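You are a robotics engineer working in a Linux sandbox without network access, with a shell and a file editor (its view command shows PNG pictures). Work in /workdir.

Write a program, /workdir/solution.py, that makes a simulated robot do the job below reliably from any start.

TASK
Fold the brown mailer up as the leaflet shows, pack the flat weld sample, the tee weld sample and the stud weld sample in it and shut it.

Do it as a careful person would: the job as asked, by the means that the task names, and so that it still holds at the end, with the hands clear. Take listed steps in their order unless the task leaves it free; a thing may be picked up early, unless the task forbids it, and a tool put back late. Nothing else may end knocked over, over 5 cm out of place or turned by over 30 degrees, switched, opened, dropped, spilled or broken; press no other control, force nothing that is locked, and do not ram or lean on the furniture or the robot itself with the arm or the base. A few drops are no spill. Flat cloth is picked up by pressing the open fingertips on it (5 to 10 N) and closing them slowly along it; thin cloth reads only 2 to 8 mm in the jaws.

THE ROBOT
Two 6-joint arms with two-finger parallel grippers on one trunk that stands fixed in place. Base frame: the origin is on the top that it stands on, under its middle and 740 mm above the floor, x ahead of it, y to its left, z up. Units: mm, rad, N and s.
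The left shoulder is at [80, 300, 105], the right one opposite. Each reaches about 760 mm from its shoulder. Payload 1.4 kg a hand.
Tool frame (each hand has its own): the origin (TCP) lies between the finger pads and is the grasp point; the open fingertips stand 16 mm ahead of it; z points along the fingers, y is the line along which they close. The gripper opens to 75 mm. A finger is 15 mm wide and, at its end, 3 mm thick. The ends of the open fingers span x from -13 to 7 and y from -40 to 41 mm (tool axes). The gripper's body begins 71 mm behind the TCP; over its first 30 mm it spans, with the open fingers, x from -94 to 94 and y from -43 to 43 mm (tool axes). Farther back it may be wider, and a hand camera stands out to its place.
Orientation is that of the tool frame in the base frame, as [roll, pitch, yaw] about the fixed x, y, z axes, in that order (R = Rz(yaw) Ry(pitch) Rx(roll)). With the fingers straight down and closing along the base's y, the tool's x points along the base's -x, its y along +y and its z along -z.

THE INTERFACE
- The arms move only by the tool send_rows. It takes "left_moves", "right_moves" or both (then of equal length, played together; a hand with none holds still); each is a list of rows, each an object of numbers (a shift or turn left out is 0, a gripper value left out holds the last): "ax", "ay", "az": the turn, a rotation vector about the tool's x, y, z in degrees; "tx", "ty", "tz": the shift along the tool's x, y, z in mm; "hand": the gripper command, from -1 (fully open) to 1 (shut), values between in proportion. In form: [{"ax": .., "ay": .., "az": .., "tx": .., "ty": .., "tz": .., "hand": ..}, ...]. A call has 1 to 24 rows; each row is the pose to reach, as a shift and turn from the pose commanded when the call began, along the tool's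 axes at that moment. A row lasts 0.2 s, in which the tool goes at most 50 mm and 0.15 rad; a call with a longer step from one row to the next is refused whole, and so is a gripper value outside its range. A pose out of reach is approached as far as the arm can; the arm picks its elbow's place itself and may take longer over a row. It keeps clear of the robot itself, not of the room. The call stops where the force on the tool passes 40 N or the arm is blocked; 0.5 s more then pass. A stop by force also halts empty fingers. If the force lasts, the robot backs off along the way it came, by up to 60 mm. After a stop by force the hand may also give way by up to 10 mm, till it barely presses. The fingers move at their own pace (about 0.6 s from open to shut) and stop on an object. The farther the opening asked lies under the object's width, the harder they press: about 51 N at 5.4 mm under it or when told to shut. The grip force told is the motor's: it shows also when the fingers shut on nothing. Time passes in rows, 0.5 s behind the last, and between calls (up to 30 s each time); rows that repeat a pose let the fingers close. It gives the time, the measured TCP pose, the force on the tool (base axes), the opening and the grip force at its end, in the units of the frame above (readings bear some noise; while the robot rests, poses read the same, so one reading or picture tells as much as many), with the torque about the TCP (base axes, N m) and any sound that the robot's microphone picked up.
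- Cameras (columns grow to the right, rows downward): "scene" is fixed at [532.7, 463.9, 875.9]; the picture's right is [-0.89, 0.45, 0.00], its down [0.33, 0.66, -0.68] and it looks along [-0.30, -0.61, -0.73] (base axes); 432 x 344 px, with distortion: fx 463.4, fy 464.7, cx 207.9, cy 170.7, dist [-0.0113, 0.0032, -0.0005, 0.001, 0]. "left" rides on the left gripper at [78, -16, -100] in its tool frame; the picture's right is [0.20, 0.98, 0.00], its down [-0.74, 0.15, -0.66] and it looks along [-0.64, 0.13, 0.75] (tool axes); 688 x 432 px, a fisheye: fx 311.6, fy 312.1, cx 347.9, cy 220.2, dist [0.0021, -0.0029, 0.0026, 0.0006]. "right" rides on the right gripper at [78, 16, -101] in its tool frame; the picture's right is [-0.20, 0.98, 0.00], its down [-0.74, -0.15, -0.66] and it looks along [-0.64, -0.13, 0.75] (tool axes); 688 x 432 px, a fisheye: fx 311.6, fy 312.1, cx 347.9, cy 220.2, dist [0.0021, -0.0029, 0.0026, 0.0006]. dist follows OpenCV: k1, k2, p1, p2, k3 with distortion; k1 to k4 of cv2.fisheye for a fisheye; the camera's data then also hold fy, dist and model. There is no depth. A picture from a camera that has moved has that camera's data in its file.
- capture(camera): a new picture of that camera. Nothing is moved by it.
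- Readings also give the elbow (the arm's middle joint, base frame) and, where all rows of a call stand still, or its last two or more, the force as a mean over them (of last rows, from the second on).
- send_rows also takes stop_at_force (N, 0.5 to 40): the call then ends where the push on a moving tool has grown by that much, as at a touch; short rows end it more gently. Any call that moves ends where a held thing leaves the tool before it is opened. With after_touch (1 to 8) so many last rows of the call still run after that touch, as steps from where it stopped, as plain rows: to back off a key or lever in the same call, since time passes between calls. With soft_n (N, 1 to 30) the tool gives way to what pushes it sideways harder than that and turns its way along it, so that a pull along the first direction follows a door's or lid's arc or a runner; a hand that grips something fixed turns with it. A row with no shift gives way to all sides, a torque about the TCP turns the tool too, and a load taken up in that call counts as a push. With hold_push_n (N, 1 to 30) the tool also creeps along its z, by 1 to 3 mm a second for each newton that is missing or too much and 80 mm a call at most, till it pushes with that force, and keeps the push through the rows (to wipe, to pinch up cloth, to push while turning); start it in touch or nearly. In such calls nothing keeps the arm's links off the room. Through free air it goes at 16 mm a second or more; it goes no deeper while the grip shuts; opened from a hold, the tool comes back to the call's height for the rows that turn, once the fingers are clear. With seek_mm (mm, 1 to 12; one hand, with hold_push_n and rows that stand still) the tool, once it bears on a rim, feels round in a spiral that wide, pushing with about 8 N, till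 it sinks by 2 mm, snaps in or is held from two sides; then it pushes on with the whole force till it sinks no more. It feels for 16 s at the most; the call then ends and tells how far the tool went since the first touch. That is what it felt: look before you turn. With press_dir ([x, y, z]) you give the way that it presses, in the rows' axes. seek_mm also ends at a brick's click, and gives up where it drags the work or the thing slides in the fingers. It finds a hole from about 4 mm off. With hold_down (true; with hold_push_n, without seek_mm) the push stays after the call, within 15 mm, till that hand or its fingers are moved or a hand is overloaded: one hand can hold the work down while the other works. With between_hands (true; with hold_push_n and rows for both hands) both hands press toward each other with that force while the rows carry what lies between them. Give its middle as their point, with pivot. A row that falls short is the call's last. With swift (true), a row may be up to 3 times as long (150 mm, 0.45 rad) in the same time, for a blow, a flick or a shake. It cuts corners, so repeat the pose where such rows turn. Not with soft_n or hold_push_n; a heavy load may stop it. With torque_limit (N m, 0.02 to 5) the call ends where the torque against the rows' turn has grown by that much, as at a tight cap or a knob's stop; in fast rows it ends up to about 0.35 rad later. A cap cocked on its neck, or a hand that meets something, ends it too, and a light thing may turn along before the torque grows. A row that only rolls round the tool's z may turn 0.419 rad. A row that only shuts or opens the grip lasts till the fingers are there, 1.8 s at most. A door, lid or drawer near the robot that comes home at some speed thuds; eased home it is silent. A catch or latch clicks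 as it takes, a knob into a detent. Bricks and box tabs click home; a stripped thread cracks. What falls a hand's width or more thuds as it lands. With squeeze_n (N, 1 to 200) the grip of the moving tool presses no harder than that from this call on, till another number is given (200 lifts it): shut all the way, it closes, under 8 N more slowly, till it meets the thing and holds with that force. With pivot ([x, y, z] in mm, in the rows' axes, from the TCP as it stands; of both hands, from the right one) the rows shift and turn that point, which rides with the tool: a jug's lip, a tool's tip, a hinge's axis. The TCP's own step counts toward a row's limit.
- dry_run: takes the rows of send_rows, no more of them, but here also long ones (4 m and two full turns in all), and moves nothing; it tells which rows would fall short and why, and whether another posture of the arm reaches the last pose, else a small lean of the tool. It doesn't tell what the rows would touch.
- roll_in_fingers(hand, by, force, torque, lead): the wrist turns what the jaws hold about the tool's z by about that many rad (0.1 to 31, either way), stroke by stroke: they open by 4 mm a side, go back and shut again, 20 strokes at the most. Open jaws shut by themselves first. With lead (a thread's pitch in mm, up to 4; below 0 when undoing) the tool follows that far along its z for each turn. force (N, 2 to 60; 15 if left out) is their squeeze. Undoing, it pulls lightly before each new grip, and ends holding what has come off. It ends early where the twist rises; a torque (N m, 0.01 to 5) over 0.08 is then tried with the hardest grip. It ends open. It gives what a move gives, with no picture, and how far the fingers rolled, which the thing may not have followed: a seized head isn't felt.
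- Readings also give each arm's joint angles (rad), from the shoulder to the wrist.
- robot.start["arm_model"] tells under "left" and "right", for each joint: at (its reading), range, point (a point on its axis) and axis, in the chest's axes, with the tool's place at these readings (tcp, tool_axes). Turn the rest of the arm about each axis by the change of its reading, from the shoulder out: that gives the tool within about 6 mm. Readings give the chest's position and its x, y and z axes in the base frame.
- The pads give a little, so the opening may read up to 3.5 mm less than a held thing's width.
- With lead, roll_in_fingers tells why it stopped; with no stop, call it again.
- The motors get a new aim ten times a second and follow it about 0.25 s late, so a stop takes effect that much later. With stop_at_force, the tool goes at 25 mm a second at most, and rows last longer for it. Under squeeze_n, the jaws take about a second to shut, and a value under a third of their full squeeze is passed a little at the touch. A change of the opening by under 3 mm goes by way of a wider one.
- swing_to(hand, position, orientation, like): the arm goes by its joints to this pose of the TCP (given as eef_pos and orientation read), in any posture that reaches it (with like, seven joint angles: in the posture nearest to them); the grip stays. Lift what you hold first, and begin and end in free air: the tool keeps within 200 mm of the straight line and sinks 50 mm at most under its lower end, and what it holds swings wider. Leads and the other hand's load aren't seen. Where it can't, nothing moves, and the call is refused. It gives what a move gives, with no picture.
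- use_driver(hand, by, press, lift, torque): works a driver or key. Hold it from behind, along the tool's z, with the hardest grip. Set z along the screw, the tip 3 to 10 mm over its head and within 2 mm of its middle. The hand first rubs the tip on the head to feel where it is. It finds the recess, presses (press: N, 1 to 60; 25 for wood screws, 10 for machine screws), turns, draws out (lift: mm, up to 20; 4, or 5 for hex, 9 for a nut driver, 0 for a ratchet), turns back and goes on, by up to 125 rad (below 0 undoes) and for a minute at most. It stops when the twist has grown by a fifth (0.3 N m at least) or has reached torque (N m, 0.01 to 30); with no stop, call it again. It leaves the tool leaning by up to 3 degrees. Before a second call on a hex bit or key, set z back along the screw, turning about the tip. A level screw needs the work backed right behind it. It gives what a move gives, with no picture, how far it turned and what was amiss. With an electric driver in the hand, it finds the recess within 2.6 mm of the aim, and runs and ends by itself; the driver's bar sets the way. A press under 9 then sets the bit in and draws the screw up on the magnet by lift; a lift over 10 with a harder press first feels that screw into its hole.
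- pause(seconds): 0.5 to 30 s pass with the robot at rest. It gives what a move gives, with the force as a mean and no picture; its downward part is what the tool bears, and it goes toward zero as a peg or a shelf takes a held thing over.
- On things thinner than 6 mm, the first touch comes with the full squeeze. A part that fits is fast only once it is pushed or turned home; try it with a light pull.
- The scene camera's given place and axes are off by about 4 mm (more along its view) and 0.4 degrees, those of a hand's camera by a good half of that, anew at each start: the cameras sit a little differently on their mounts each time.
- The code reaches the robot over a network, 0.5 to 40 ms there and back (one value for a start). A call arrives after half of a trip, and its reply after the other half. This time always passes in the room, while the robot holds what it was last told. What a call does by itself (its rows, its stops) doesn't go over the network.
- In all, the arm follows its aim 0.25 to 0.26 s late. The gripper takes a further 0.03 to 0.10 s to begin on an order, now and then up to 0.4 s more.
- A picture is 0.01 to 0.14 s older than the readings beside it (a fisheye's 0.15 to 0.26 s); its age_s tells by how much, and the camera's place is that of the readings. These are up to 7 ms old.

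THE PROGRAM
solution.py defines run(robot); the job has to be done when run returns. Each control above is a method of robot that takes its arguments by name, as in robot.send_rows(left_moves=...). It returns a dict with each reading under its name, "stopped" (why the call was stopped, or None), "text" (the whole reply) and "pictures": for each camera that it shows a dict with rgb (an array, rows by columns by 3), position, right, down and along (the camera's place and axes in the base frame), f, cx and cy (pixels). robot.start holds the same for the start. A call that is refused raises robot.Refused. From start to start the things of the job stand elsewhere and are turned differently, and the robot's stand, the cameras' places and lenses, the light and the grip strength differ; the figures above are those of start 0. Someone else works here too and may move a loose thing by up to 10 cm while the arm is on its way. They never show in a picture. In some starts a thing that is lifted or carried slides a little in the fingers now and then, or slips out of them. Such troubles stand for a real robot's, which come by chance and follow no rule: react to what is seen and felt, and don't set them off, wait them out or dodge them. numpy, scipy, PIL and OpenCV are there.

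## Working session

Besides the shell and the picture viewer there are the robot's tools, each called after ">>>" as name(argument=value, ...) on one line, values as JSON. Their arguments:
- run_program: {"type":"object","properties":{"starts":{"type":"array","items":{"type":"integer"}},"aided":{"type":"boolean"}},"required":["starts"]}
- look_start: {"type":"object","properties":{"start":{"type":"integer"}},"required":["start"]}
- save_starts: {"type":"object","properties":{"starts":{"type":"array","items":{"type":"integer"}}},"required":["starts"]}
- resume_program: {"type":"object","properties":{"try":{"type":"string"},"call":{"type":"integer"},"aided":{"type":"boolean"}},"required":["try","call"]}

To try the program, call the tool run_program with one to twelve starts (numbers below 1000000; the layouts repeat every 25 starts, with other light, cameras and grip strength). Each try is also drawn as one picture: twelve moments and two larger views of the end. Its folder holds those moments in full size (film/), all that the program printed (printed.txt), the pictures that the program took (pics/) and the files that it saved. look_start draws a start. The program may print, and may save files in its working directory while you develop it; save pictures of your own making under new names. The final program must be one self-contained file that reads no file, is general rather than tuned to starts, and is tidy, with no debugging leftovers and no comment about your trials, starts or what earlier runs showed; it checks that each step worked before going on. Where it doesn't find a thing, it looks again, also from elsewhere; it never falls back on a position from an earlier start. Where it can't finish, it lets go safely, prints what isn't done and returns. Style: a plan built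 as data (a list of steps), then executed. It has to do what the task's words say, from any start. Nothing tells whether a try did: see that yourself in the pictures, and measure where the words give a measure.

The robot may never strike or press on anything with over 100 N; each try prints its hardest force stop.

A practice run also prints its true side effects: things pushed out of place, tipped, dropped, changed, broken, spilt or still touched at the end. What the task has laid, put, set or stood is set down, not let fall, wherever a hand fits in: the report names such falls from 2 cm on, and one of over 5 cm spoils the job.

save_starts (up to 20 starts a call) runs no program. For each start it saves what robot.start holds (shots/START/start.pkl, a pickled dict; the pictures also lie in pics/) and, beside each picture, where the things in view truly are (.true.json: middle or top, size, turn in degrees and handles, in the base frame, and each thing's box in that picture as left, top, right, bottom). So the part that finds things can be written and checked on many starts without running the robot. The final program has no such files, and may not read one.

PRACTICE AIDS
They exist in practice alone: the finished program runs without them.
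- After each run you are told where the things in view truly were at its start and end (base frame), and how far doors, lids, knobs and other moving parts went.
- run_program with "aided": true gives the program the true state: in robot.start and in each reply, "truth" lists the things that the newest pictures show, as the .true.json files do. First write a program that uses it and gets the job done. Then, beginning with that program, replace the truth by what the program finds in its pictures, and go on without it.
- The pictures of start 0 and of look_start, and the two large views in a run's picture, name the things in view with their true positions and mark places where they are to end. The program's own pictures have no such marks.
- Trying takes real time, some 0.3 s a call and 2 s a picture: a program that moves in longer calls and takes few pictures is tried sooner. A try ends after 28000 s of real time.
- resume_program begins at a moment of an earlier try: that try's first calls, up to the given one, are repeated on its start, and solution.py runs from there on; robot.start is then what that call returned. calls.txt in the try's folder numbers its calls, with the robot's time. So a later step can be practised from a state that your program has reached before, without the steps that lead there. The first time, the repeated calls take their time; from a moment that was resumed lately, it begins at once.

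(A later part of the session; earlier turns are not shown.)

```bash
cd /workdir; ls; ls src dev; wc -l src/*; cat src/a_geom.py src/b_box.py
```

```text
__pycache__
dev
pics
runs
shots
solution.py
src
start0
dev:
body.py
cam.py
cheat.py
devtail.py
fake
fake2
fit0.py
fit1.py
free028.pkl
geo.py
kfit.py
kin.py
last
lib0.py
log
mk
mk2
mont
off.py
ol.py
truepic.py

src:
a_geom.py
b_box.py
c_arm.py
d_rig.py
e_view.py
f_eyes.py
g_job.py
h_pack.py
   89 src/a_geom.py
   81 src/b_box.py
  146 src/c_arm.py
  190 src/d_rig.py
   68 src/e_view.py
  401 src/f_eyes.py
  347 src/g_job.py
   21 src/h_pack.py
 1343 total
"""Fold a roll-end mailer, pack three weld samples in it and shut it."""
import re
from copy import copy
from types import SimpleNamespace

import cv2
import numpy as np
from scipy.ndimage import maximum_filter1d
from scipy.spatial import ConvexHull
from scipy.spatial.transform import Rotation

UP = np.array([0.0, 0.0, 1.0])
HANDS = ("left", "right")


class Trouble(Exception):
    """A step did not work."""


# ---------------------------------------------------------------- geometry

def sind(a):
    return np.sin(np.radians(a))


def cosd(a):
    return np.cos(np.radians(a))


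def unit(v):
    v = np.asarray(v, float)
    return v / np.linalg.norm(v)


def rotation(vector):
    return cv2.Rodrigues(np.asarray(vector, float))[0]


def turn_of(matrix):
    return Rotation.from_matrix(matrix).as_rotvec()


def rigid(matrix=np.eye(3), point=(0, 0, 0)):
    out = np.eye(4)
    out[:3, :3], out[:3, 3] = matrix, point
    return out


def shift(x=0.0, y=0.0, z=0.0):
    return rigid(point=(x, y, z))


def turn(axis, degrees, about=(0, 0, 0)):
    matrix = rotation(unit(axis) * np.radians(degrees))
    return rigid(matrix, about - matrix @ about)


def pose(point, z, x):
    """The frame at a point with the given z axis and its x axis as near to x as can be."""
    z = unit(z)
    x = unit(x - z * np.dot(x, z))
    return rigid(np.column_stack([x, np.cross(z, x), z]), point)


def planar(x, y, yaw):
    return shift(x, y) @ turn(UP, yaw)


def inverse(frame):
    return rigid(frame[:3, :3].T, -frame[:3, :3].T @ frame[:3, 3])


def apply(frame, points):
    return np.asarray(points, float) @ frame[:3, :3].T + frame[:3, 3]


def between(a, b, part):
    matrix = a[:3, :3] @ rotation(turn_of(a[:3, :3].T @ b[:3, :3]) * part)
    return rigid(matrix, a[:3, 3] + (b[:3, 3] - a[:3, 3]) * part)


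def apart(a, b):
    """Distance in mm and angle in degrees between two frames."""
    return np.linalg.norm(a[:3, 3] - b[:3, 3]), np.degrees(np.linalg.norm(turn_of(a[:3, :3].T @ b[:3, :3])))


def wrap(degrees, period=360):
    return (degrees + period / 2) % period - period / 2


# ---------------------------------------------------------------- the mailer
# Mailer frame: origin under the middle of the floor panel, y toward the lid, z up.

CARD = 3.0


def mirrored(half):
    return half + [(-x, y) for x, y in reversed(half)]


def make_panels():
    """name: (parent, point on the crease, outward direction, outline), all in the flat blank."""
    ear = [(85, 110.4), (108, 109.2), (133, 95), (133, 59), (129, 54.4), (85, 54.4)]
    panels = {
        "floor": (None, (0, 0), (1, 0), mirrored([(88.2, -51.6), (88.2, 51.5)])),
        "front": ("floor", (0, -51.6), (0, -1), mirrored(
            [(3.5, -104), (8, -107.6), (9.5, -112.8), (86, -112.8), (86, -51.6)])),
        "back": ("floor", (0, 51.5), (0, 1), mirrored([(86, 51.5), (86, 112.4)])),
        "lid": ("back", (0, 112.4), (0, 1), mirrored([(78.5, 112.4), (78.5, 212)])),
        "tuck": ("lid", (0, 212), (0, 1), mirrored(
            [(73.3, 212), (73.3, 248), (70.6, 258), (63.3, 265.3), (53.3, 268)])),
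    }
    for side, sign in (("+", 1), ("-", -1)):
        for name, parent, x, y, outline in (
                ("wing", "lid", 77.1, 171, [(77.1, 115), (92, 119), (104, 127), (118, 141), (129.6, 157),
                                            (129.4, 186), (82, 205), (77.1, 205)]),
                ("back ear", "back", 85, 82, ear),
                ("front ear", "front", 85, -82, [(x, -y) for x, y in ear]),
                ("outer", "floor", 88.2, 0, [(88.2, -52.6), (149.3, -52.6), (149.3, 52.6), (88.2, 52.6)]),
                ("top", "outer" + side, 149.3, 0, [(149.3, -50), (156.2, -50), (156.2, 50), (149.3, 50)]),
                ("inner", "top" + side, 156.2, 0, [(156.2, -49.5), (215.5, -46.5), (215.5, -9), (218.5, -8),
                                                   (218.5, 8), (215.5, 9), (215.5, 46.5), (156.2, 49.5)])):
            panels[name + side] = (parent, (sign * x, y), (sign, 0), [(sign * a, b) for a, b in outline])
    return panels


PANELS = make_panels()
HULLS = {name: ConvexHull(panel[3]).equations for name, panel in PANELS.items()}
HINGES = [name for name in PANELS if name != "floor"]
# Crease frames: x away from the crease along the flat panel, y along the crease, z out of the inner face.
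CREASE = {name: pose((*point, CARD / 2), UP, np.array([*out, 0.0])) for name, (_, point, out, _) in PANELS.items()}


def fold(degrees):
    """A fold about a crease, in that crease's frame."""
    c, s = cosd(degrees), sind(degrees)
    return np.array([[c, 0, -s, 0], [0, 1, 0, 0], [s, 0, c, 0], [0, 0, 0, 1]])


class Mailer:
    """Where the mailer lies and how far each crease is folded."""

    def __init__(self, place=(0, 0, 0), angles=None):
        self.place = np.array(place, float)
        self.angles = dict.fromkeys(HINGES, 0.0) | (angles or {})
        self.frame = planar(*self.place)
        self.moved = {"floor": self.frame}
        for name in HINGES:
            self.moved[name] = self.flap(name) @ inverse(CREASE[name])
        self.panels = np.array(list(self.moved.values()))  # from the flat blank to where each panel now is

    def but(self, angles):
        return Mailer(self.place, self.angles | angles)

    def crease(self, name):
        """The crease's frame, fixed to the parent panel."""
        return self.moved[PANELS[name][0]] @ CREASE[name]

    def flap(self, name):
        """The crease's frame, fixed to the panel itself."""
        return self.crease(name) @ fold(self.angles[name])

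    def distances(self, spheres):
        """How far spheres (x, y, z, radius) stay from each panel."""
        out = {}
        for name, frame in self.moved.items():
            flat = apply(inverse(frame), spheres[:, :3])
            beside = (flat[:, :2] @ HULLS[name][:, :2].T + HULLS[name][:, 2]).max(1).clip(0)
            out[name] = (np.hypot(beside, flat[:, 2] - CARD / 2) - spheres[:, 3]).min() - CARD / 2
        return out
```

```bash
cd /workdir; cat src/c_arm.py src/d_rig.py
```

```text
# ---------------------------------------------------------------- the arms
# All hand poses are those of the point between the fingertips, with the tool's axes.

JOINTS = [0, 1, 3, 4, 5, 6]
FINGERTIP = shift(1.5, 0, 16)
HALF_TURN = turn(UP, 180)
STRAIGHT_ELBOW = 0.45
STIFFNESS = np.array([300, 450, 450, 11, 12, 11.0])  # N m / rad, of the joints' servos
FLEX = np.array([0, 0.5, 0, 10, 10, 10]) / 1000  # rad / N m, unseen by the motors
POLE = np.array([(0, 0, 20, 50), (0, 0, 60, 40)] + [(0, 0, z, 20) for z in range(100, 600, 30)], float)


def hand_spheres(width, side):
    """The hand as spheres (x, y, z, radius) in the tool frame."""
    spheres = [(-80, 0, -102, 15), (10, 4 * side, -118, 8), (35, 8 * side, -113, 8), (58, 12 * side, -108, 8),
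               (81, 16 * side, -103, 16)]
    spheres += [(-44, 0, z, 31) for z in (-110, -140, -172)] + [(x, 0, -76, 18) for x in (-5, -42, -78)]
    for sign in (-1, 1):
        spheres += [(x, sign * max(32, width / 2 + 20), -74, 17) for x in (-5, -42, -78)]
        spheres += [(x, sign * (width / 2 + r - 2), z, r) for x, z, r in (
            (4, 13, 3), (-2, 13, 3), (3, 5, 4), (-7, 5, 4), (2, -7, 6), (-15, -7, 6), (0, -24, 9), (-26, -24, 9),
            (-3, -45, 13), (-28, -45, 13), (-50, -50, 11))]
    return np.array(spheres, float)


def clearance(a, b):
    return (np.linalg.norm(a[:, None, :3] - b[None, :, :3], axis=2) - a[:, None, 3] - b[None, :, 3]).min()


class Arm:
    """One arm's kinematics, with the errors of its joints and its footing that the pictures have shown."""

    def __init__(self, start, name):
        model, chest = start["arm_model"][name], np.array(start["chest position"])
        self.name, self.side = name, 1 if name == "right" else -1
        self.home = np.array(model["at"])[JOINTS]
        self.range = np.array(model["range"])[JOINTS]
        self.range[2, 0] = STRAIGHT_ELBOW
        self.points = np.array(model["point"])[JOINTS] + chest
        self.axes = np.array([unit(axis) for axis in np.array(model["axis"])[JOINTS]])
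        u, _, v = np.linalg.svd(np.array(model["tool_axes"]).T)
        self.tool = rigid(u @ v, np.array(model["tcp"]) + chest)
        self.offsets, self.footing = np.zeros(6), np.eye(4)
        self.trim = np.zeros(6)
        self.joints = self.home
        self.read(start)
        self.commanded, self.goal = self.tcp, self.tip()

    def read(self, reply):
        name = self.name
        self.tcp = rigid(Rotation.from_euler("xyz", reply[name + "_orientation"]).as_matrix(),
                         reply[name + "_eef_pos"])
        self.joints = self.solve(self.tcp, np.array(reply[name + "_joint angles"])[JOINTS])[0]
        self.width = reply[name + "_width"]
        self.force = np.array(reply[name + "_contact_force"])

    def chain(self, q):
        """The tool frame, and each joint's point and axis."""
        matrix, offset, points, axes = np.eye(3), np.zeros(3), [], []
        for point, axis, angle in zip(self.points, self.axes, q - self.home):
            points.append(matrix @ point + offset)
            axes.append(matrix @ axis)
            matrix = matrix @ rotation(axis * angle)
            offset = points[-1] - matrix @ point
        return rigid(matrix, offset) @ self.tool, np.array(points), np.array(axes)

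    def solve(self, tcp, q, slack=0.4, stiff=200):
        """Joint angles near q, and up to some slack past their ends, for a tool frame; and the error left."""
        low, high = self.range[:, 0] - slack, self.range[:, 1] + slack
        low[2] = self.range[2, 0]
        for _ in range(60):
            now, points, axes = self.chain(q)
            error = np.r_[tcp[:3, 3] - now[:3, 3], stiff * turn_of(tcp[:3, :3] @ now[:3, :3].T)]
            jacobian = np.vstack([np.cross(axes, now[:3, 3] - points).T, stiff * axes.T])
            free = np.ones(6, bool)
            for _ in range(2):
                step = (jacobian * free).T @ np.linalg.solve(jacobian * free @ jacobian.T + 9 * np.eye(6), error)
                free &= ~((q <= low) & (step < 0) | (q >= high) & (step > 0))
            if np.abs(step).max() < 1e-4:
                break
            q = np.clip(q + step * min(1, 0.4 / np.abs(step).max()), low, high)
        return q, error

    def within(self, q):
        return np.clip(q, self.range[:, 0] + 0.012, self.range[:, 1] - 0.012)

    def sag(self, q):
        """How far the links' weight bends the joints beyond their readings."""
        tcp, points, axes = self.chain(q)
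        masses = ((1.3, points[1:3].mean(0), 2), (1.0, points[2:4].mean(0), 3), (0.45, points[3:5].mean(0), 4),
                  (0.4, points[5], 5), (0.8, apply(tcp, (-35, 0, -80)), 6))
        torque = np.zeros(6)
        for mass, middle, n in masses:
            torque[:n] -= 9.81e-3 * mass * np.cross(axes[:n], middle - points[:n])[:, 2]
        return FLEX * torque

    def tip(self, q=None):
        """Where the fingertips truly are at these readings."""
        q = self.joints if q is None else q
        return self.footing @ self.chain(q + self.offsets + self.sag(q))[0] @ FINGERTIP

    def readings_for(self, tip):
        """The readings at which the fingertips are at a pose, and the room left to the joints' ends."""
        tcp, q = inverse(self.footing) @ tip @ inverse(FINGERTIP), self.home.copy()
        away = tcp[:3, 3] - 200 * tcp[:3, 2] - self.points[0]
        q[0] = self.axes[0, 2] * np.arctan2(away[1], away[0])
        now, _, axes = self.chain(q)
        q[5] = np.clip(turn_of(tcp[:3, :3] @ now[:3, :3].T) @ axes[5], -2, 2)
        q, error = self.solve(tcp, q)
        q = q - self.offsets - self.sag(q)
        return q, min(*(q - self.range[:, 0]), *(self.range[:, 1] - q), 0.5 - np.linalg.norm(error) / 2)

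    def nearest(self, tip, q):
        """Readings near q for a pose, the hand leaning where a joint is at its end; and how far they miss it."""
        bend = self.offsets + self.sag(q)
        true = copy(self)
        true.home, true.tool = self.home - bend, self.tool @ FINGERTIP
        q, error = true.solve(inverse(self.footing) @ tip, self.within(q), -0.012, 15)
        return q, np.linalg.norm(error[:3])

    def lean_for(self, q, point, force):
        """How far the command has to lead the joints for the hand to push with a force at a point."""
        _, points, axes = self.chain(q)
        return np.cross(axes, point - points) @ force / 1000 / STIFFNESS

    def spheres(self, q=None, width=None):
        """The whole arm as spheres."""
        tcp, points, axes = self.chain((self.joints if q is None else q) + self.offsets)
        tcp, points = self.footing @ tcp, apply(self.footing, points)
        hand = hand_spheres(self.width if width is None else width, self.side)
        motor = axes[4] * np.sign((points[4] - points[5]) @ axes[4])
        wrist = points[4] - motor * ((points[4] - points[5]) @ motor)
        links = [(*(wrist + 55 * motor), 34), (*(wrist + 82 * motor), 34), (*points[3], 46),
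                 (*((points[3] + wrist + 50 * motor) / 2), 36), (*points[2], 48)]
        links += [(*(points[2] + (points[3] - points[2]) * part), 38) for part in (0.2, 0.4, 0.6, 0.8)]
        links += [(*(points[1] + (points[2] - points[1]) * part), 36) for part in (0.8, 0.6, 0.4, 0.2)]
        links += [(*points[1], 48), (*points[0][:2], 40, 45)]
        return np.vstack([np.c_[apply(tcp, hand[:, :3]), hand[:, 3]], links])

    def margin(self, q, obstacles, width):
        """The room left in a posture: to obstacles, to the table and between the hand and the arm's own root."""
        spheres = self.spheres(q, width)
        hand, root = spheres[:-13], spheres[-5:]
        return min(clearance(spheres, obstacles), clearance(hand, root) - 15,
                   10 + min(z - radius for _, _, z, radius in spheres[:-1] if radius > 14))

# ---------------------------------------------------------------- moving

ROW_MM, ROW_DEGREES = 42, 7.5
GIVE = 0.12  # mm / N, of the links and pads
NO_PUSH = np.zeros(3)


def other(hand):
    return HANDS[hand == "left"]


class Rig:
    """Moves the fingertips to poses in the base frame."""

    def __init__(self, robot):
        self.robot = robot
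        self.arms = {hand: Arm(robot.start, hand) for hand in HANDS}
        self.push = dict.fromkeys(HANDS, NO_PUSH)
        self.loaded = dict.fromkeys(HANDS, False)
        self.sounds = []
        self.over = 90

    def take(self, reply):
        for arm in self.arms.values():
            arm.read(reply)
        self.sounds += [str(value) for key, value in reply.items() if "sound" in key or "heard" in key]
        return reply

    def spheres(self):
        return np.vstack([POLE] + [arm.spheres() for arm in self.arms.values()])

    def send(self, hand, frames, widths=None, **options):
        """Plays tool frames, one a row, with one opening or one for each. Gives why that ended early, or None."""
        arm = self.arms[hand]
        rows = []
        for before, frame, width in zip([arm.commanded] + frames, frames, np.broadcast_to(widths, len(frames))):
            mm, degrees = apart(before, frame)
            n = int(max(mm / 48, degrees / 8.3)) + 1
            rows += [(between(before, frame, (i + 1) / n), width) for i in range(n)]
        for first in range(0, len(rows), 24):
            moves = []
            for frame, width in rows[first:first + 24]:
                step = inverse(arm.commanded) @ frame
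                values = np.r_[step[:3, 3], np.degrees(turn_of(step[:3, :3]))]
                moves.append(dict(zip(("tx", "ty", "tz", "ax", "ay", "az"), values.tolist())))
                if width is not None:
                    moves[-1]["hand"] = float(1 - np.clip(width, 0, 75) / 37.5)
            reply = self.take(self.robot.send_rows(**{hand + "_moves": moves}, **options))
            arm.commanded = frame
            stop = reply["stopped"] or next((str(value) for key, value in reply.items() if "reach" in key), None)
            if stop and "left the tool" in stop and not self.loaded[hand]:
                arm.commanded = arm.tcp
                done = first + int(re.search(r"row (\d+)", stop).group(1)) - 1
                return self.send(hand, *map(list, zip(*rows[done:])), **options)
            if stop:
                arm.commanded, arm.goal, arm.trim, self.push[hand] = arm.tcp, arm.tip(), np.zeros(6), NO_PUSH
                return stop
        return None

    def command(self, hand, tip, push, near):
        """The joint command for the fingertips to be at a pose and push with a force."""
        arm = self.arms[hand]
        q, miss = arm.nearest(shift(*(GIVE * push)) @ tip, near)
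        if miss > 15:
            raise Trouble("a pose is out of the %s arm's reach" % hand)
        return arm.within(q + arm.trim + arm.lean_for(q, tip[:3, 3], push))

    def move(self, hand, tips, widths=None, push=NO_PUSH, mm=30, degrees=6, rest=0, **options):
        """Goes in straight lines through poses; the push is reached at the first of them."""
        arm = self.arms[hand]
        rows, q, push = [], arm.joints, np.asarray(push, float)
        for tip, width in zip(tips, np.broadcast_to(widths, len(tips))):
            distance, angle = apart(arm.goal, tip)
            n = int(max(distance / mm, angle / degrees, np.linalg.norm(push - self.push[hand]) / 7)) + 1
            for part in np.arange(1, n + 1) / n:
                q = self.command(hand, between(arm.goal, tip, part), self.push[hand] * (1 - part) + push * part, q)
                rows.append((arm.chain(q)[0], width))
            arm.goal, self.push[hand] = tip, push
        return self.send(hand, *map(list, zip(*rows, *rows[-1:] * rest)), **options)

    def grip(self, hand, width, squeeze=200):
        """Works the jaws where the hand stands. Gives the opening."""
        arm = self.arms[hand]
        self.send(hand, [arm.commanded] * 2, width, squeeze_n=squeeze)
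        return arm.width

    def settle(self, hand, mm=2):
        """Leads the command until the soft joints have the fingertips at their goal."""
        arm = self.arms[hand]
        for _ in range(3):
            error = arm.nearest(arm.goal, arm.joints)[0] - arm.joints
            if max(apart(arm.tip(), arm.tip(arm.joints + error))) < mm:
                break
            arm.trim = np.clip(arm.trim + 0.75 * error, -0.08, 0.08)
            self.move(hand, [arm.goal], push=self.push[hand], rest=1)

    def rise(self, hand, height, width=None):
        """Straight up till the fingertips have that height."""
        arm = self.arms[hand]
        if self.push[hand].any():
            self.move(hand, [shift(z=8) @ arm.goal])
        arm.trim = np.zeros(6)
        if arm.goal[2, 3] < height - 8:
            self.move(hand, [shift(z=height - arm.goal[2, 3]) @ arm.goal], width)

    def route(self, hand, last, over, width):
        """Joint angles, one set a row, on a clear way to a posture that keeps the fingertips above a height."""
        arm = self.arms[hand]
        first = arm.solve(arm.commanded, arm.joints)[0]
        middle = (first + last) / 2
        others = np.vstack([POLE, self.arms[other(hand)].spheres()])
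        floor = min(over, arm.tip(first)[2, 3], arm.tip(last)[2, 3])
        outward = unit((arm.tip(middle)[:3, 3] - arm.points[0]) * (1, 1, 0))
        detours = [way * out + UP * up for out, up in ((0, 30), (60, 30), (120, 30), (0, 90), (-60, 30))
                   for way in (outward, np.array([1.0, 0, 0]))]
        vias = [middle] + [arm.nearest(shift(*detour) @ arm.tip(middle), middle)[0] for detour in detours[1:]]

        def margin(q):
            return min(arm.margin(q, others, width), arm.tip(q)[2, 3] - floor + 35)

        enough, tried = min(22, margin(first), margin(last)) - 2, []
        for via in vias + [np.r_[middle[0], arm.home[1:5], middle[5]]]:
            way = []
            for a, b in ((first, via), (via, last)):
                tips = [arm.tip(q) for q in np.linspace(a, b, 5)]
                mm, degrees = 4 * np.max(list(map(apart, tips, tips[1:])), 0)
                way += list(np.linspace(a, b, int(max(mm / ROW_MM, degrees / ROW_DEGREES)) + 2)[1:])
            tried.append((min(map(margin, way)), way))
            if tried[-1][0] > enough:
                break
        return max(tried, key=lambda pair: pair[0])[1]

    def travel(self, hand, tip, width=None, over=0, push=NO_PUSH):
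        """Goes by the joints to a pose, with the fingertips kept above the work on the way."""
        arm, over = self.arms[hand], max(over, self.over)
        for extra in (0, 30, 60):
            self.rise(hand, over + extra)
            arm.trim, self.push[hand] = np.zeros(6), NO_PUSH
            last = arm.nearest(shift(z=max(0, over - tip[2, 3])) @ tip, arm.readings_for(tip)[0])[0]
            way = self.route(hand, last, over + extra, max(arm.width, width or 0))
            arm.goal = arm.tip(last)
            stop = self.send(hand, [arm.chain(q)[0] for q in way], width, squeeze_n=200)
            if not stop or apart(arm.tip(), arm.tip(last))[0] < 25:
                break
        else:
            raise Trouble("the %s hand was stopped on its way: %s" % (hand, stop))
        if apart(arm.goal, tip)[0] > 1 or push.any():
            self.move(hand, [tip], push=push)

    def make_way(self, hand, tips):
        """Swings the other arm aside, as far as these poses need it."""
        arm, idle = self.arms[hand], self.arms[other(hand)]
        needed = [arm.within(arm.readings_for(tip)[0]) for tip in tips]
        needed += [arm.joints + (needed[0] - arm.joints) * part for part in (0.33, 0.67)]
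        taken = np.vstack([arm.spheres(q, 75) for q in needed])
        if clearance(idle.spheres(), taken) > 70 or self.push[idle.name].any():
            return
        for degrees in range(5, 90, 16):
            out = apply(turn(UP, -degrees * idle.side), (1, 0, 0))
            aside = pose(idle.points[0] * (1, 1, 0) + 270 * out + 140 * UP, 0.2 * out - UP, -out)
            if clearance(idle.spheres(idle.readings_for(aside)[0]), taken) > 80:
                break
        self.travel(idle.name, aside, over=130)

    def wait(self, seconds):
        self.take(self.robot.pause(seconds=seconds))

    def room(self, hand, tips, obstacles=POLE, width=20):
        """How well an arm can take these poses: the least margin of its joints (rad / 100) and to obstacles (mm)."""
        arm, least, before = self.arms[hand], np.inf, None
        for tip in tips:
            q, room = arm.readings_for(tip)
            if room < -0.3 or before is not None and np.abs(q - before).max() > 2.6:
                return -99
            least, before = min(least, 100 * room + 4, arm.margin(q, obstacles, width)), q
        return least

    def choose(self, ways, hands=HANDS, obstacles=POLE, width=20):
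        """From ways, which map keys to poses, the better ones first: a hand, a key and the hand's way round."""
        tried = []
        for key, tips in ways.items():
            tried += [(self.room(hand, [tip @ flip for tip in tips], obstacles, width), hand, key, flip)
                      for hand in hands for flip in (np.eye(4), HALF_TURN)]
            room, *best = max(tried, key=lambda option: option[0])
            if room > 12:
                break
        if room < -8:
            raise Trouble("neither arm has room for this step")
        return best
```

```bash
cd /workdir; cat src/g_job.py
```

```text
# ---------------------------------------------------------------- folding

ALONG = np.array([0.0, 1.0, 0.0])
# name: (creases, length, how far inside the crease the card is pinned, where along the crease that may be)
FLAPS = {"front": (["front"], 61, 11, (25, -25, 50, -50)), "tuck": (["tuck"], 56, 11, (0, 25, -25, 45, -45))}
for side in "+-":
    FLAPS |= {"wing" + side: (["wing" + side], 52.5, 12, (0, 6, -6)),
              "inner" + side: (["top" + side, "inner" + side], 59.3, 2, (22, -22))}
SAMPLES = {"flat": (30, 4), "tee": (10, 1), "stud": (13, 1)}


def astride(crease, at, tilt, width, inside):
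    """The inner fingertip on the parent panel by a crease, the jaws spanning the flap, tilted over it."""
    return crease @ shift(-inside, at, CARD / 2) @ fold(tilt) @ pose((width / 2, 0, 0), -UP, ALONG)


def clasp(crease, at, angle, radius):
    """The jaws about a flap, pointing at its crease."""
    return crease @ shift(0, at, 0) @ fold(angle) @ pose((radius, 0, 0), (-1, 0, 0), ALONG)


class Job:
    def __init__(self, robot):
        self.rig = Rig(robot)
        self.eyes = Eyes(self.rig)
        self.eyes.state[PART["place"]] = 300, 0, 0

    @property
    def mailer(self):
        return self.eyes.mailer

    def obstacles(self, *worked):
        """The pole and the edges of the standing panels, but for those being worked, as spheres."""
        points = outline(self.mailer)
        free = np.array([not set(lineage(name)) & set(worked) for name in PANELS])[OWNER] & (points[:, 2] > 12)
        return np.vstack([POLE, np.c_[points, np.full(len(points), -3)][free][::2]])

    def see(self, hand):
        """Looks at the mailer from where a hand stands, else from higher up, else with the fixed camera."""
        if self.eyes.look(hand):
            return
        self.rig.rise(hand, self.rig.arms[hand].goal[2, 3] + 50)
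        self.eyes.disturb(10, 4)
        if not self.eyes.look(hand):
            raise Trouble("the mailer isn't where it was")

    def find_mailer(self):
        eyes = self.eyes
        for hand in HANDS:
            eyes.see_fingers(View(self.rig.robot.start["pictures"][hand]), hand)
        if not eyes.locate(eyes.take("scene"), "scene", 480, 180):
            raise Trouble("the mailer isn't to be seen")

    def survey(self, hand):
        """Looks at the mailer from several sides, which shows how far the arm's readings are off."""
        rig, base = self.rig, self.rig.arms[hand].points[0] * (1, 1, 0)
        for roll, tilt, back in ((0, 8, 70), (80, 12, 60), (0, 35, 200), (-80, 12, 60)):
            aim = apply(self.mailer.frame, (0, 40, 0))
            ahead = unit(aim - base)
            facing = apply(turn(UP, roll), ahead)
            away = aim - back * facing - base
            reaches = sorted(range(220, 500, 40), key=lambda reach: abs(reach - np.linalg.norm(away)))
            tips = (pose(base + unit(away) * reach + 130 * UP, ahead * sind(lean) - UP * cosd(lean), -facing)
                    for reach in reaches for lean in (tilt, tilt + 12))
            tip = next((tip for tip in tips if rig.room(hand, [tip], width=75) > 12), None)
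            if tip is not None:
                rig.make_way(hand, [tip])
                rig.travel(hand, tip, 75, over=120)
                self.eyes.look(hand)

    def hold_flap(self, hand, name, hold, radius):
        """Grips a standing flap from above, at a pose in the mailer's frame."""
        rig = self.rig
        rig.travel(hand, shift(z=85 - radius) @ self.mailer.frame @ hold, 60)
        self.see(hand)
        rig.move(hand, [self.mailer.frame @ hold], rest=1)
        if not 1 < rig.grip(hand, 0) < 6:
            raise Trouble("the %s hand has missed the %s" % (hand, name))

    def drag(self, goal, slack=12):
        """Takes the mailer to a place by its front wall."""
        rig, here = self.rig, self.mailer.place
        way = np.r_[np.subtract(goal, here)[:2], wrap(goal[2] - here[2])]
        if np.hypot(*way[:2]) < slack and abs(way[2]) < slack / 3:
            return False
        places = [planar(*(here + way * part)) for part in np.linspace(0, 1, 7)]
        holds = {at: clasp(CREASE["front"], at, 90, 42) for at in (25, -25, 60, -60)}
        hand, at, flip = rig.choose({at: [place @ hold for place in places] for at, hold in holds.items()})
        hold = holds[at] @ flip
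        rig.make_way(hand, [place @ hold for place in places])
        self.hold_flap(hand, "front", hold, 42)
        before = rig.arms[hand].tip()
        rig.move(hand, [shift(z=2) @ place @ hold for place in places[1:]] + [places[-1] @ hold], mm=22, degrees=5,
                 rest=1)
        self.eyes.carried(rig.arms[hand].tip() @ inverse(before))
        rig.grip(hand, 50)
        rig.rise(hand, 90)
        return True

    def raise_flap(self, name, wanted, place=None, hands=HANDS):
        """Prises a flat flap up with one hand and creases it, so that it stands by itself."""
        rig, (names, length, inside, spots) = self.rig, FLAPS[name]
        ends, hand = (151, 143, 132, 120) if wanted > 32 else (90,), None

        def bent():
            return sum(self.mailer.angles[n] for n in names)

        for attempt in range(8):
            if bent() > wanted:
                return
            if place and self.drag(place, 22) or not hand:
                crease = self.mailer.crease(name)
                ways = {(at, end): [astride(crease, at, -3, 75, inside), astride(crease, at, 46, 55, inside),
                                    clasp(crease, at, 90, length - 20), clasp(crease, at, end, length - 20)]
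                        for end in ends if end > wanted + 55 for at in spots}
                hand, (at, end), flip = rig.choose(ways, hands, self.obstacles(*names))
                rig.make_way(hand, [tip @ flip for tip in ways[at, end]])
                rig.travel(hand, shift(z=70) @ astride(crease, at, 0, 75, 10) @ flip, 75)
                self.see(hand)
            crease = self.mailer.but(dict.fromkeys(names, 0)).crease(name) @ shift(y=at)
            if bent() < 32:
                guess = self.prise(hand, crease, flip, bent(), length, inside)
                self.eyes.loosen(names[:-1], 3)
            else:
                guess = self.overfold(hand, crease, flip, bent(), length, end)
            self.eyes.expect(name, guess, 8 if guess < 60 else 14)
            if name == "front" and guess > 70:
                for ear in ("front ear+", "front ear-"):
                    self.eyes.expect(ear, -12, 5)
            self.eyes.disturb(5, 1.5)
            rig.move(hand, [shift(z=45 + 0.5 * guess) @ astride(crease, 0, 0, 75, 5) @ flip], 75)
            self.see(hand)
        raise Trouble("the %s doesn't stay up" % name)

    def prise(self, hand, crease, flip, angle, length, inside):
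        """One finger pins the card by the crease and the other lifts the flap's edge. Gives the likely set."""
        rig, arm, down = self.rig, self.rig.arms[hand], -19 * UP
        reach = length * cosd(angle)
        inside = min(inside, 69.5 - reach)
        opening = min(75, reach + inside + 7)

        def at(tilt, width):
            return astride(crease, 0, tilt, width, inside) @ flip

        rig.move(hand, [shift(z=10 + length * sind(angle)) @ at(-3, opening)], opening, rest=1)
        rig.settle(hand)
        rig.move(hand, [shift(z=3) @ at(-3, opening)], mm=8)
        rig.move(hand, [at(-3, opening)], push=down, mm=4, rest=1)
        shut = reach - 18
        rig.grip(hand, shut, 14 if angle < 12 else 10)
        for tilt in (20, 33, 46) if angle < 12 else (25, 46):
            rig.move(hand, [at(tilt, arm.width)], push=down, degrees=3)
            if arm.width < shut + 4:
                break
        else:
            rig.wait(6)
        widths = np.linspace(arm.width, 75, int((75 - arm.width) / 4) + 2)[1:]
        rig.move(hand, [at(tilt, width) for width in widths], widths, push=down, rest=1, squeeze_n=200)
        rig.move(hand, [shift(z=15) @ at(tilt, 75)])
        return 0.6 * (angle + tilt) - 3

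    def grab(self, hand, crease, flip, angle, length):
        """Closes the rising jaws on a slanting flap's end, which stands it up. Gives the radius of the grip."""
        rig, arm = self.rig, self.rig.arms[hand]

        def at(slant, overlap):
            tip = length * sind(slant) - overlap
            middle = (tip * cosd(slant) / sind(slant) + length * cosd(slant)) / 2
            return crease @ pose((middle, 0, tip), -UP, ALONG) @ flip

        height = max(4, length * sind(angle) - 22)
        slants = np.linspace(angle, 90, 60)
        spans = 2.5 + (length * sind(slants) - height) * cosd(slants) / sind(slants)
        overlap = length * sind(angle) - height
        rig.move(hand, [shift(z=overlap + 8) @ at(angle, overlap), at(angle, overlap)], min(75, spans[0] + 24), rest=1)
        width = rig.grip(hand, max(0, spans[0] - 9), 9)
        slant = slants[np.abs(spans - width).argmin()]
        overlap = min(26, length * sind(slant) - height)
        widths = np.linspace(max(width, 3), 3, int(width / 3.5) + 2)[1:]
        tips = [at(np.degrees(np.arctan2(overlap, width - 3)), overlap) for width in widths]
        rig.move(hand, tips, np.maximum(widths - 5, 0), mm=8, squeeze_n=16)
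        for _ in range(3):
            if not 3.4 < rig.grip(hand, 0) < 12:
                break
            rig.move(hand, [shift(z=3) @ arm.goal], rest=1)
            overlap -= 3
        return length - overlap

    def overfold(self, hand, crease, flip, angle, length, end):
        """Folds a flap far over between the jaws and holds it till its crease has set. Gives the likely set."""
        rig = self.rig
        radius = self.grab(hand, crease, flip, min(angle, 88), length)
        caught = 1.2 < rig.arms[hand].width < 3.9
        if caught:
            arc = [clasp(crease, 0, a, radius) @ flip for a in np.linspace(90, end, 5)]
            rig.move(hand, arc[1:], degrees=5.1)
            rig.wait(14)
            rig.move(hand, arc[-2::-1], degrees=7.7)
        rig.grip(hand, 50)
        rig.rise(hand, length + 15)
        return 0.58 * end if caught else angle + 5

    def pin(self, hand, x, y, yaw, width):
        """Holds the mailer down with a hand's fingertips, at a spot in its frame."""
        rig, spot = self.rig, planar(x, y, yaw) @ pose((0, 0, CARD), -UP, ALONG)
        rig.rise(other(hand), rig.over)
        rig.make_way(hand, [self.mailer.frame @ spot])
        rig.travel(hand, shift(z=90) @ self.mailer.frame @ spot, width)
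        self.see(hand)
        rig.move(hand, [shift(z=14) @ self.mailer.frame @ spot], rest=1)
        rig.settle(hand)
        rig.move(hand, [shift(z=3) @ self.mailer.frame @ spot], mm=8)
        rig.move(hand, [self.mailer.frame @ spot], push=-22 * UP, mm=4, rest=1)

    def unpin(self, hand):
        if self.rig.arms[hand].goal[2, 3] > 20:
            self.rig.grip(hand, 40)
        self.rig.rise(hand, self.rig.over)
        self.eyes.disturb()

    def fold_back(self, hand, at, flip, lift=40, flap="tuck"):
        """Draws the lid forward by its tuck, so that the back wall folds under it like a Z."""
        rig, grip = self.rig, clasp(np.eye(4), at, 0, 36) @ turn(UP, flip)

        def hold(back, slope, tuck):
            return self.mailer.but({"back": back, "lid": slope - back, flap: tuck}).flap(flap) @ grip

        rig.travel(hand, shift(z=55) @ hold(0, 0, 90), 50)
        self.see(hand)
        rig.move(hand, [hold(0, 0, 90)], rest=1)
        if not 1 < rig.grip(hand, 0) < 6:
            raise Trouble("the tuck is missed")
        ahead = -self.mailer.frame[:3, 1]
        if flap == "tuck":
            rig.move(hand, [hold(a, a, 90 - 0.8 * a) for a in np.linspace(0, lift, 5)[1:]], push=-5 * ahead, mm=15)
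            rig.wait(8)
            rig.move(hand, [hold(a, a, 90 - 0.8 * a) for a in np.linspace(lift, 0, 4)[1:3]], push=-2 * ahead, mm=15)
            rig.move(hand, [hold(12, -5, 75)], mm=10, rest=1)
            rig.move(hand, [hold(25, -12, 80)], push=2 * ahead, mm=5, rest=1)
            ways = (45, -20, 90), (65, -22, 90), (90, -14, 90), (115, -6, 90), (135, -2, 90), (150, 0, 90)
        else:
            ways = [(a, -3, 90) for a in (15, 30, 50, 70, 90, 110, 130, 148)]
        for way in ways:
            rig.move(hand, [hold(*way)], push=2 * ahead, mm=10, rest=1)
            if apart(rig.arms[hand].tip(), rig.arms[hand].goal)[0] > 35:
                raise Trouble("the back wall doesn't fold")
        rig.wait(14)
        rig.move(hand, [hold(125, 0, 90), hold(92, 0, 90)], mm=14, rest=1)
        rig.grip(hand, 40)
        for name, angle in (("back", 88), ("lid", -88), (flap, 85), ("back ear+", -10), ("back ear-", -10)):
            self.eyes.expect(name, angle)
        self.eyes.disturb(4, 2)
        rig.rise(hand, 140)
        self.see(hand)

    def fold_ear(self, hand, wall, side):
        """Grips an ear from above and turns it in far enough to stay square to its wall."""
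        rig, name = self.rig, wall + " ear" + side
        first, lean, facing = (24, 0, -1) if wall == "back" else (0, 22, 1)

        def hold(angle):
            ear, up = self.mailer.crease(name) @ fold(angle), self.mailer.flap(wall)[:3, 0]
            out = ear[:3, 0]
            return pose(ear[:3, 3] + 31 * out + 9 * up, -up * cosd(lean) - out * sind(lean), facing * out)

        first = max(first, self.mailer.angles[name])
        rig.travel(hand, shift(z=60) @ hold(first), 50)
        self.see(hand)
        rig.move(hand, [hold(first)], rest=1)
        rig.settle(hand)
        if not 1 < rig.grip(hand, 0) < 6:
            raise Trouble("the ear is missed")
        rig.move(hand, [hold(angle) for angle in np.linspace(first, 153, 10)[1:]], degrees=7.7)
        rig.wait(14)
        rig.move(hand, [hold(angle) for angle in np.linspace(153, 92, 5)[1:]], degrees=7.7, rest=1)
        rig.grip(hand, 24)
        self.eyes.expect(name, 88)
        self.eyes.loosen([wall], 2)
        self.eyes.disturb(2, 1)
        rig.rise(hand, 125)
        self.see(hand)

    def side_at(self, side, outer, inner):
        """The inner wall's frame, for the outer wall's angle and the fold between the two."""
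        return self.mailer.but({"outer" + side: outer, "top" + side: inner / 2, "inner" + side: inner / 2}).flap("inner" + side)

    def clamp(self, hand, side):
        """Holds the mailer by a finished side."""
        rig, hold = self.rig, pose((85 * (1 if side == "+" else -1), 0, 42), -UP, ALONG)
        rig.make_way(hand, [self.mailer.frame @ hold])
        rig.travel(hand, shift(z=60) @ self.mailer.frame @ hold, 45)
        self.see(hand)
        rig.move(hand, [self.mailer.frame @ hold], rest=1)
        rig.settle(hand)
        if not 5 < rig.grip(hand, 0) < 13:
            raise Trouble("the side is missed")
        rig.move(hand, [self.mailer.frame @ hold], push=-10 * UP)

    def hoist(self, hand, side, at, flip):
        """Grips a side's raised edge and stands the outer wall against the ears."""
        rig, name, flip = self.rig, "inner" + side, turn(UP, flip)
        names, length = FLAPS[name][:2]
        rig.travel(hand, shift(z=80) @ astride(self.mailer.crease(name), at, 0, 75, 10) @ flip, 75)
        self.see(hand)
        angle = sum(self.mailer.angles[n] for n in names)
        crease = self.mailer.but(dict.fromkeys(names, 0)).crease(name) @ shift(y=at)
        grip = clasp(np.eye(4), at, 0, self.grab(hand, crease, flip, min(angle, 88), length)) @ flip
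        if 1.2 < rig.arms[hand].width < 3.9:
            inward = -crease[:3, 0]
            rig.move(hand, [self.side_at(side, a, 90 - 0.88 * a) @ grip for a in (15, 30, 50, 70, 88)],
                     push=2 * inward, mm=12)
            rig.wait(8)
            rig.move(hand, [self.side_at(side, a, 90 - 0.88 * a) @ grip for a in (70, 55)], mm=15)
            self.eyes.expect("outer" + side, 50)
        for n in names:
            self.eyes.expect(n, 20, 7)
        rig.grip(hand, 50)
        rig.rise(hand, 140)
        self.see(hand)

    def roll_in(self, hand, side):
        """Closes the jaws over the top of a side, which rolls its inner wall down till the tab takes."""
        rig = self.rig
        floor = self.mailer.crease("outer" + side)

        def over(outer, inner, tilt, width):
            finger = apply(self.side_at(side, outer, inner), (34, 0, -CARD / 2))
            frame = floor @ fold(-tilt)
            return pose(finger + frame[:3, 0] * width / 2, -frame[:3, 2], self.mailer.frame[:3, 1])

        now = self.mailer.angles
        outer, inner = now["outer" + side], now["top" + side] + now["inner" + side]
        first = over(outer, inner, 45, 52)
        rig.travel(hand, shift(*(30 * floor[:3, 0])) @ first, 52, over=outline(self.mailer)[:, 2].max() + 25)
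        ways = [(outer, inner, 45, 52), (65, 50, 45, 52), (78, 70, 45, 52), (89, 90, 45, 54)]
        rig.move(hand, [over(*way) for way in ways], mm=10, rest=1)
        ways = [(90, inner, (180 - inner) / 2, 10 + 66 * sind((180 - inner) / 2)) for inner in np.arange(98, 181, 6.8)]
        rig.move(hand, [over(*way) for way in ways], [way[3] - 3 for way in ways], rest=1)
        rig.grip(hand, 0)
        rig.wait(3)
        rig.grip(hand, 30)
        for name in ("outer", "top", "inner"):
            self.eyes.expect(name + side, 90, 3)
        self.eyes.disturb()
        rig.rise(hand, 135)
        self.see(hand)
```

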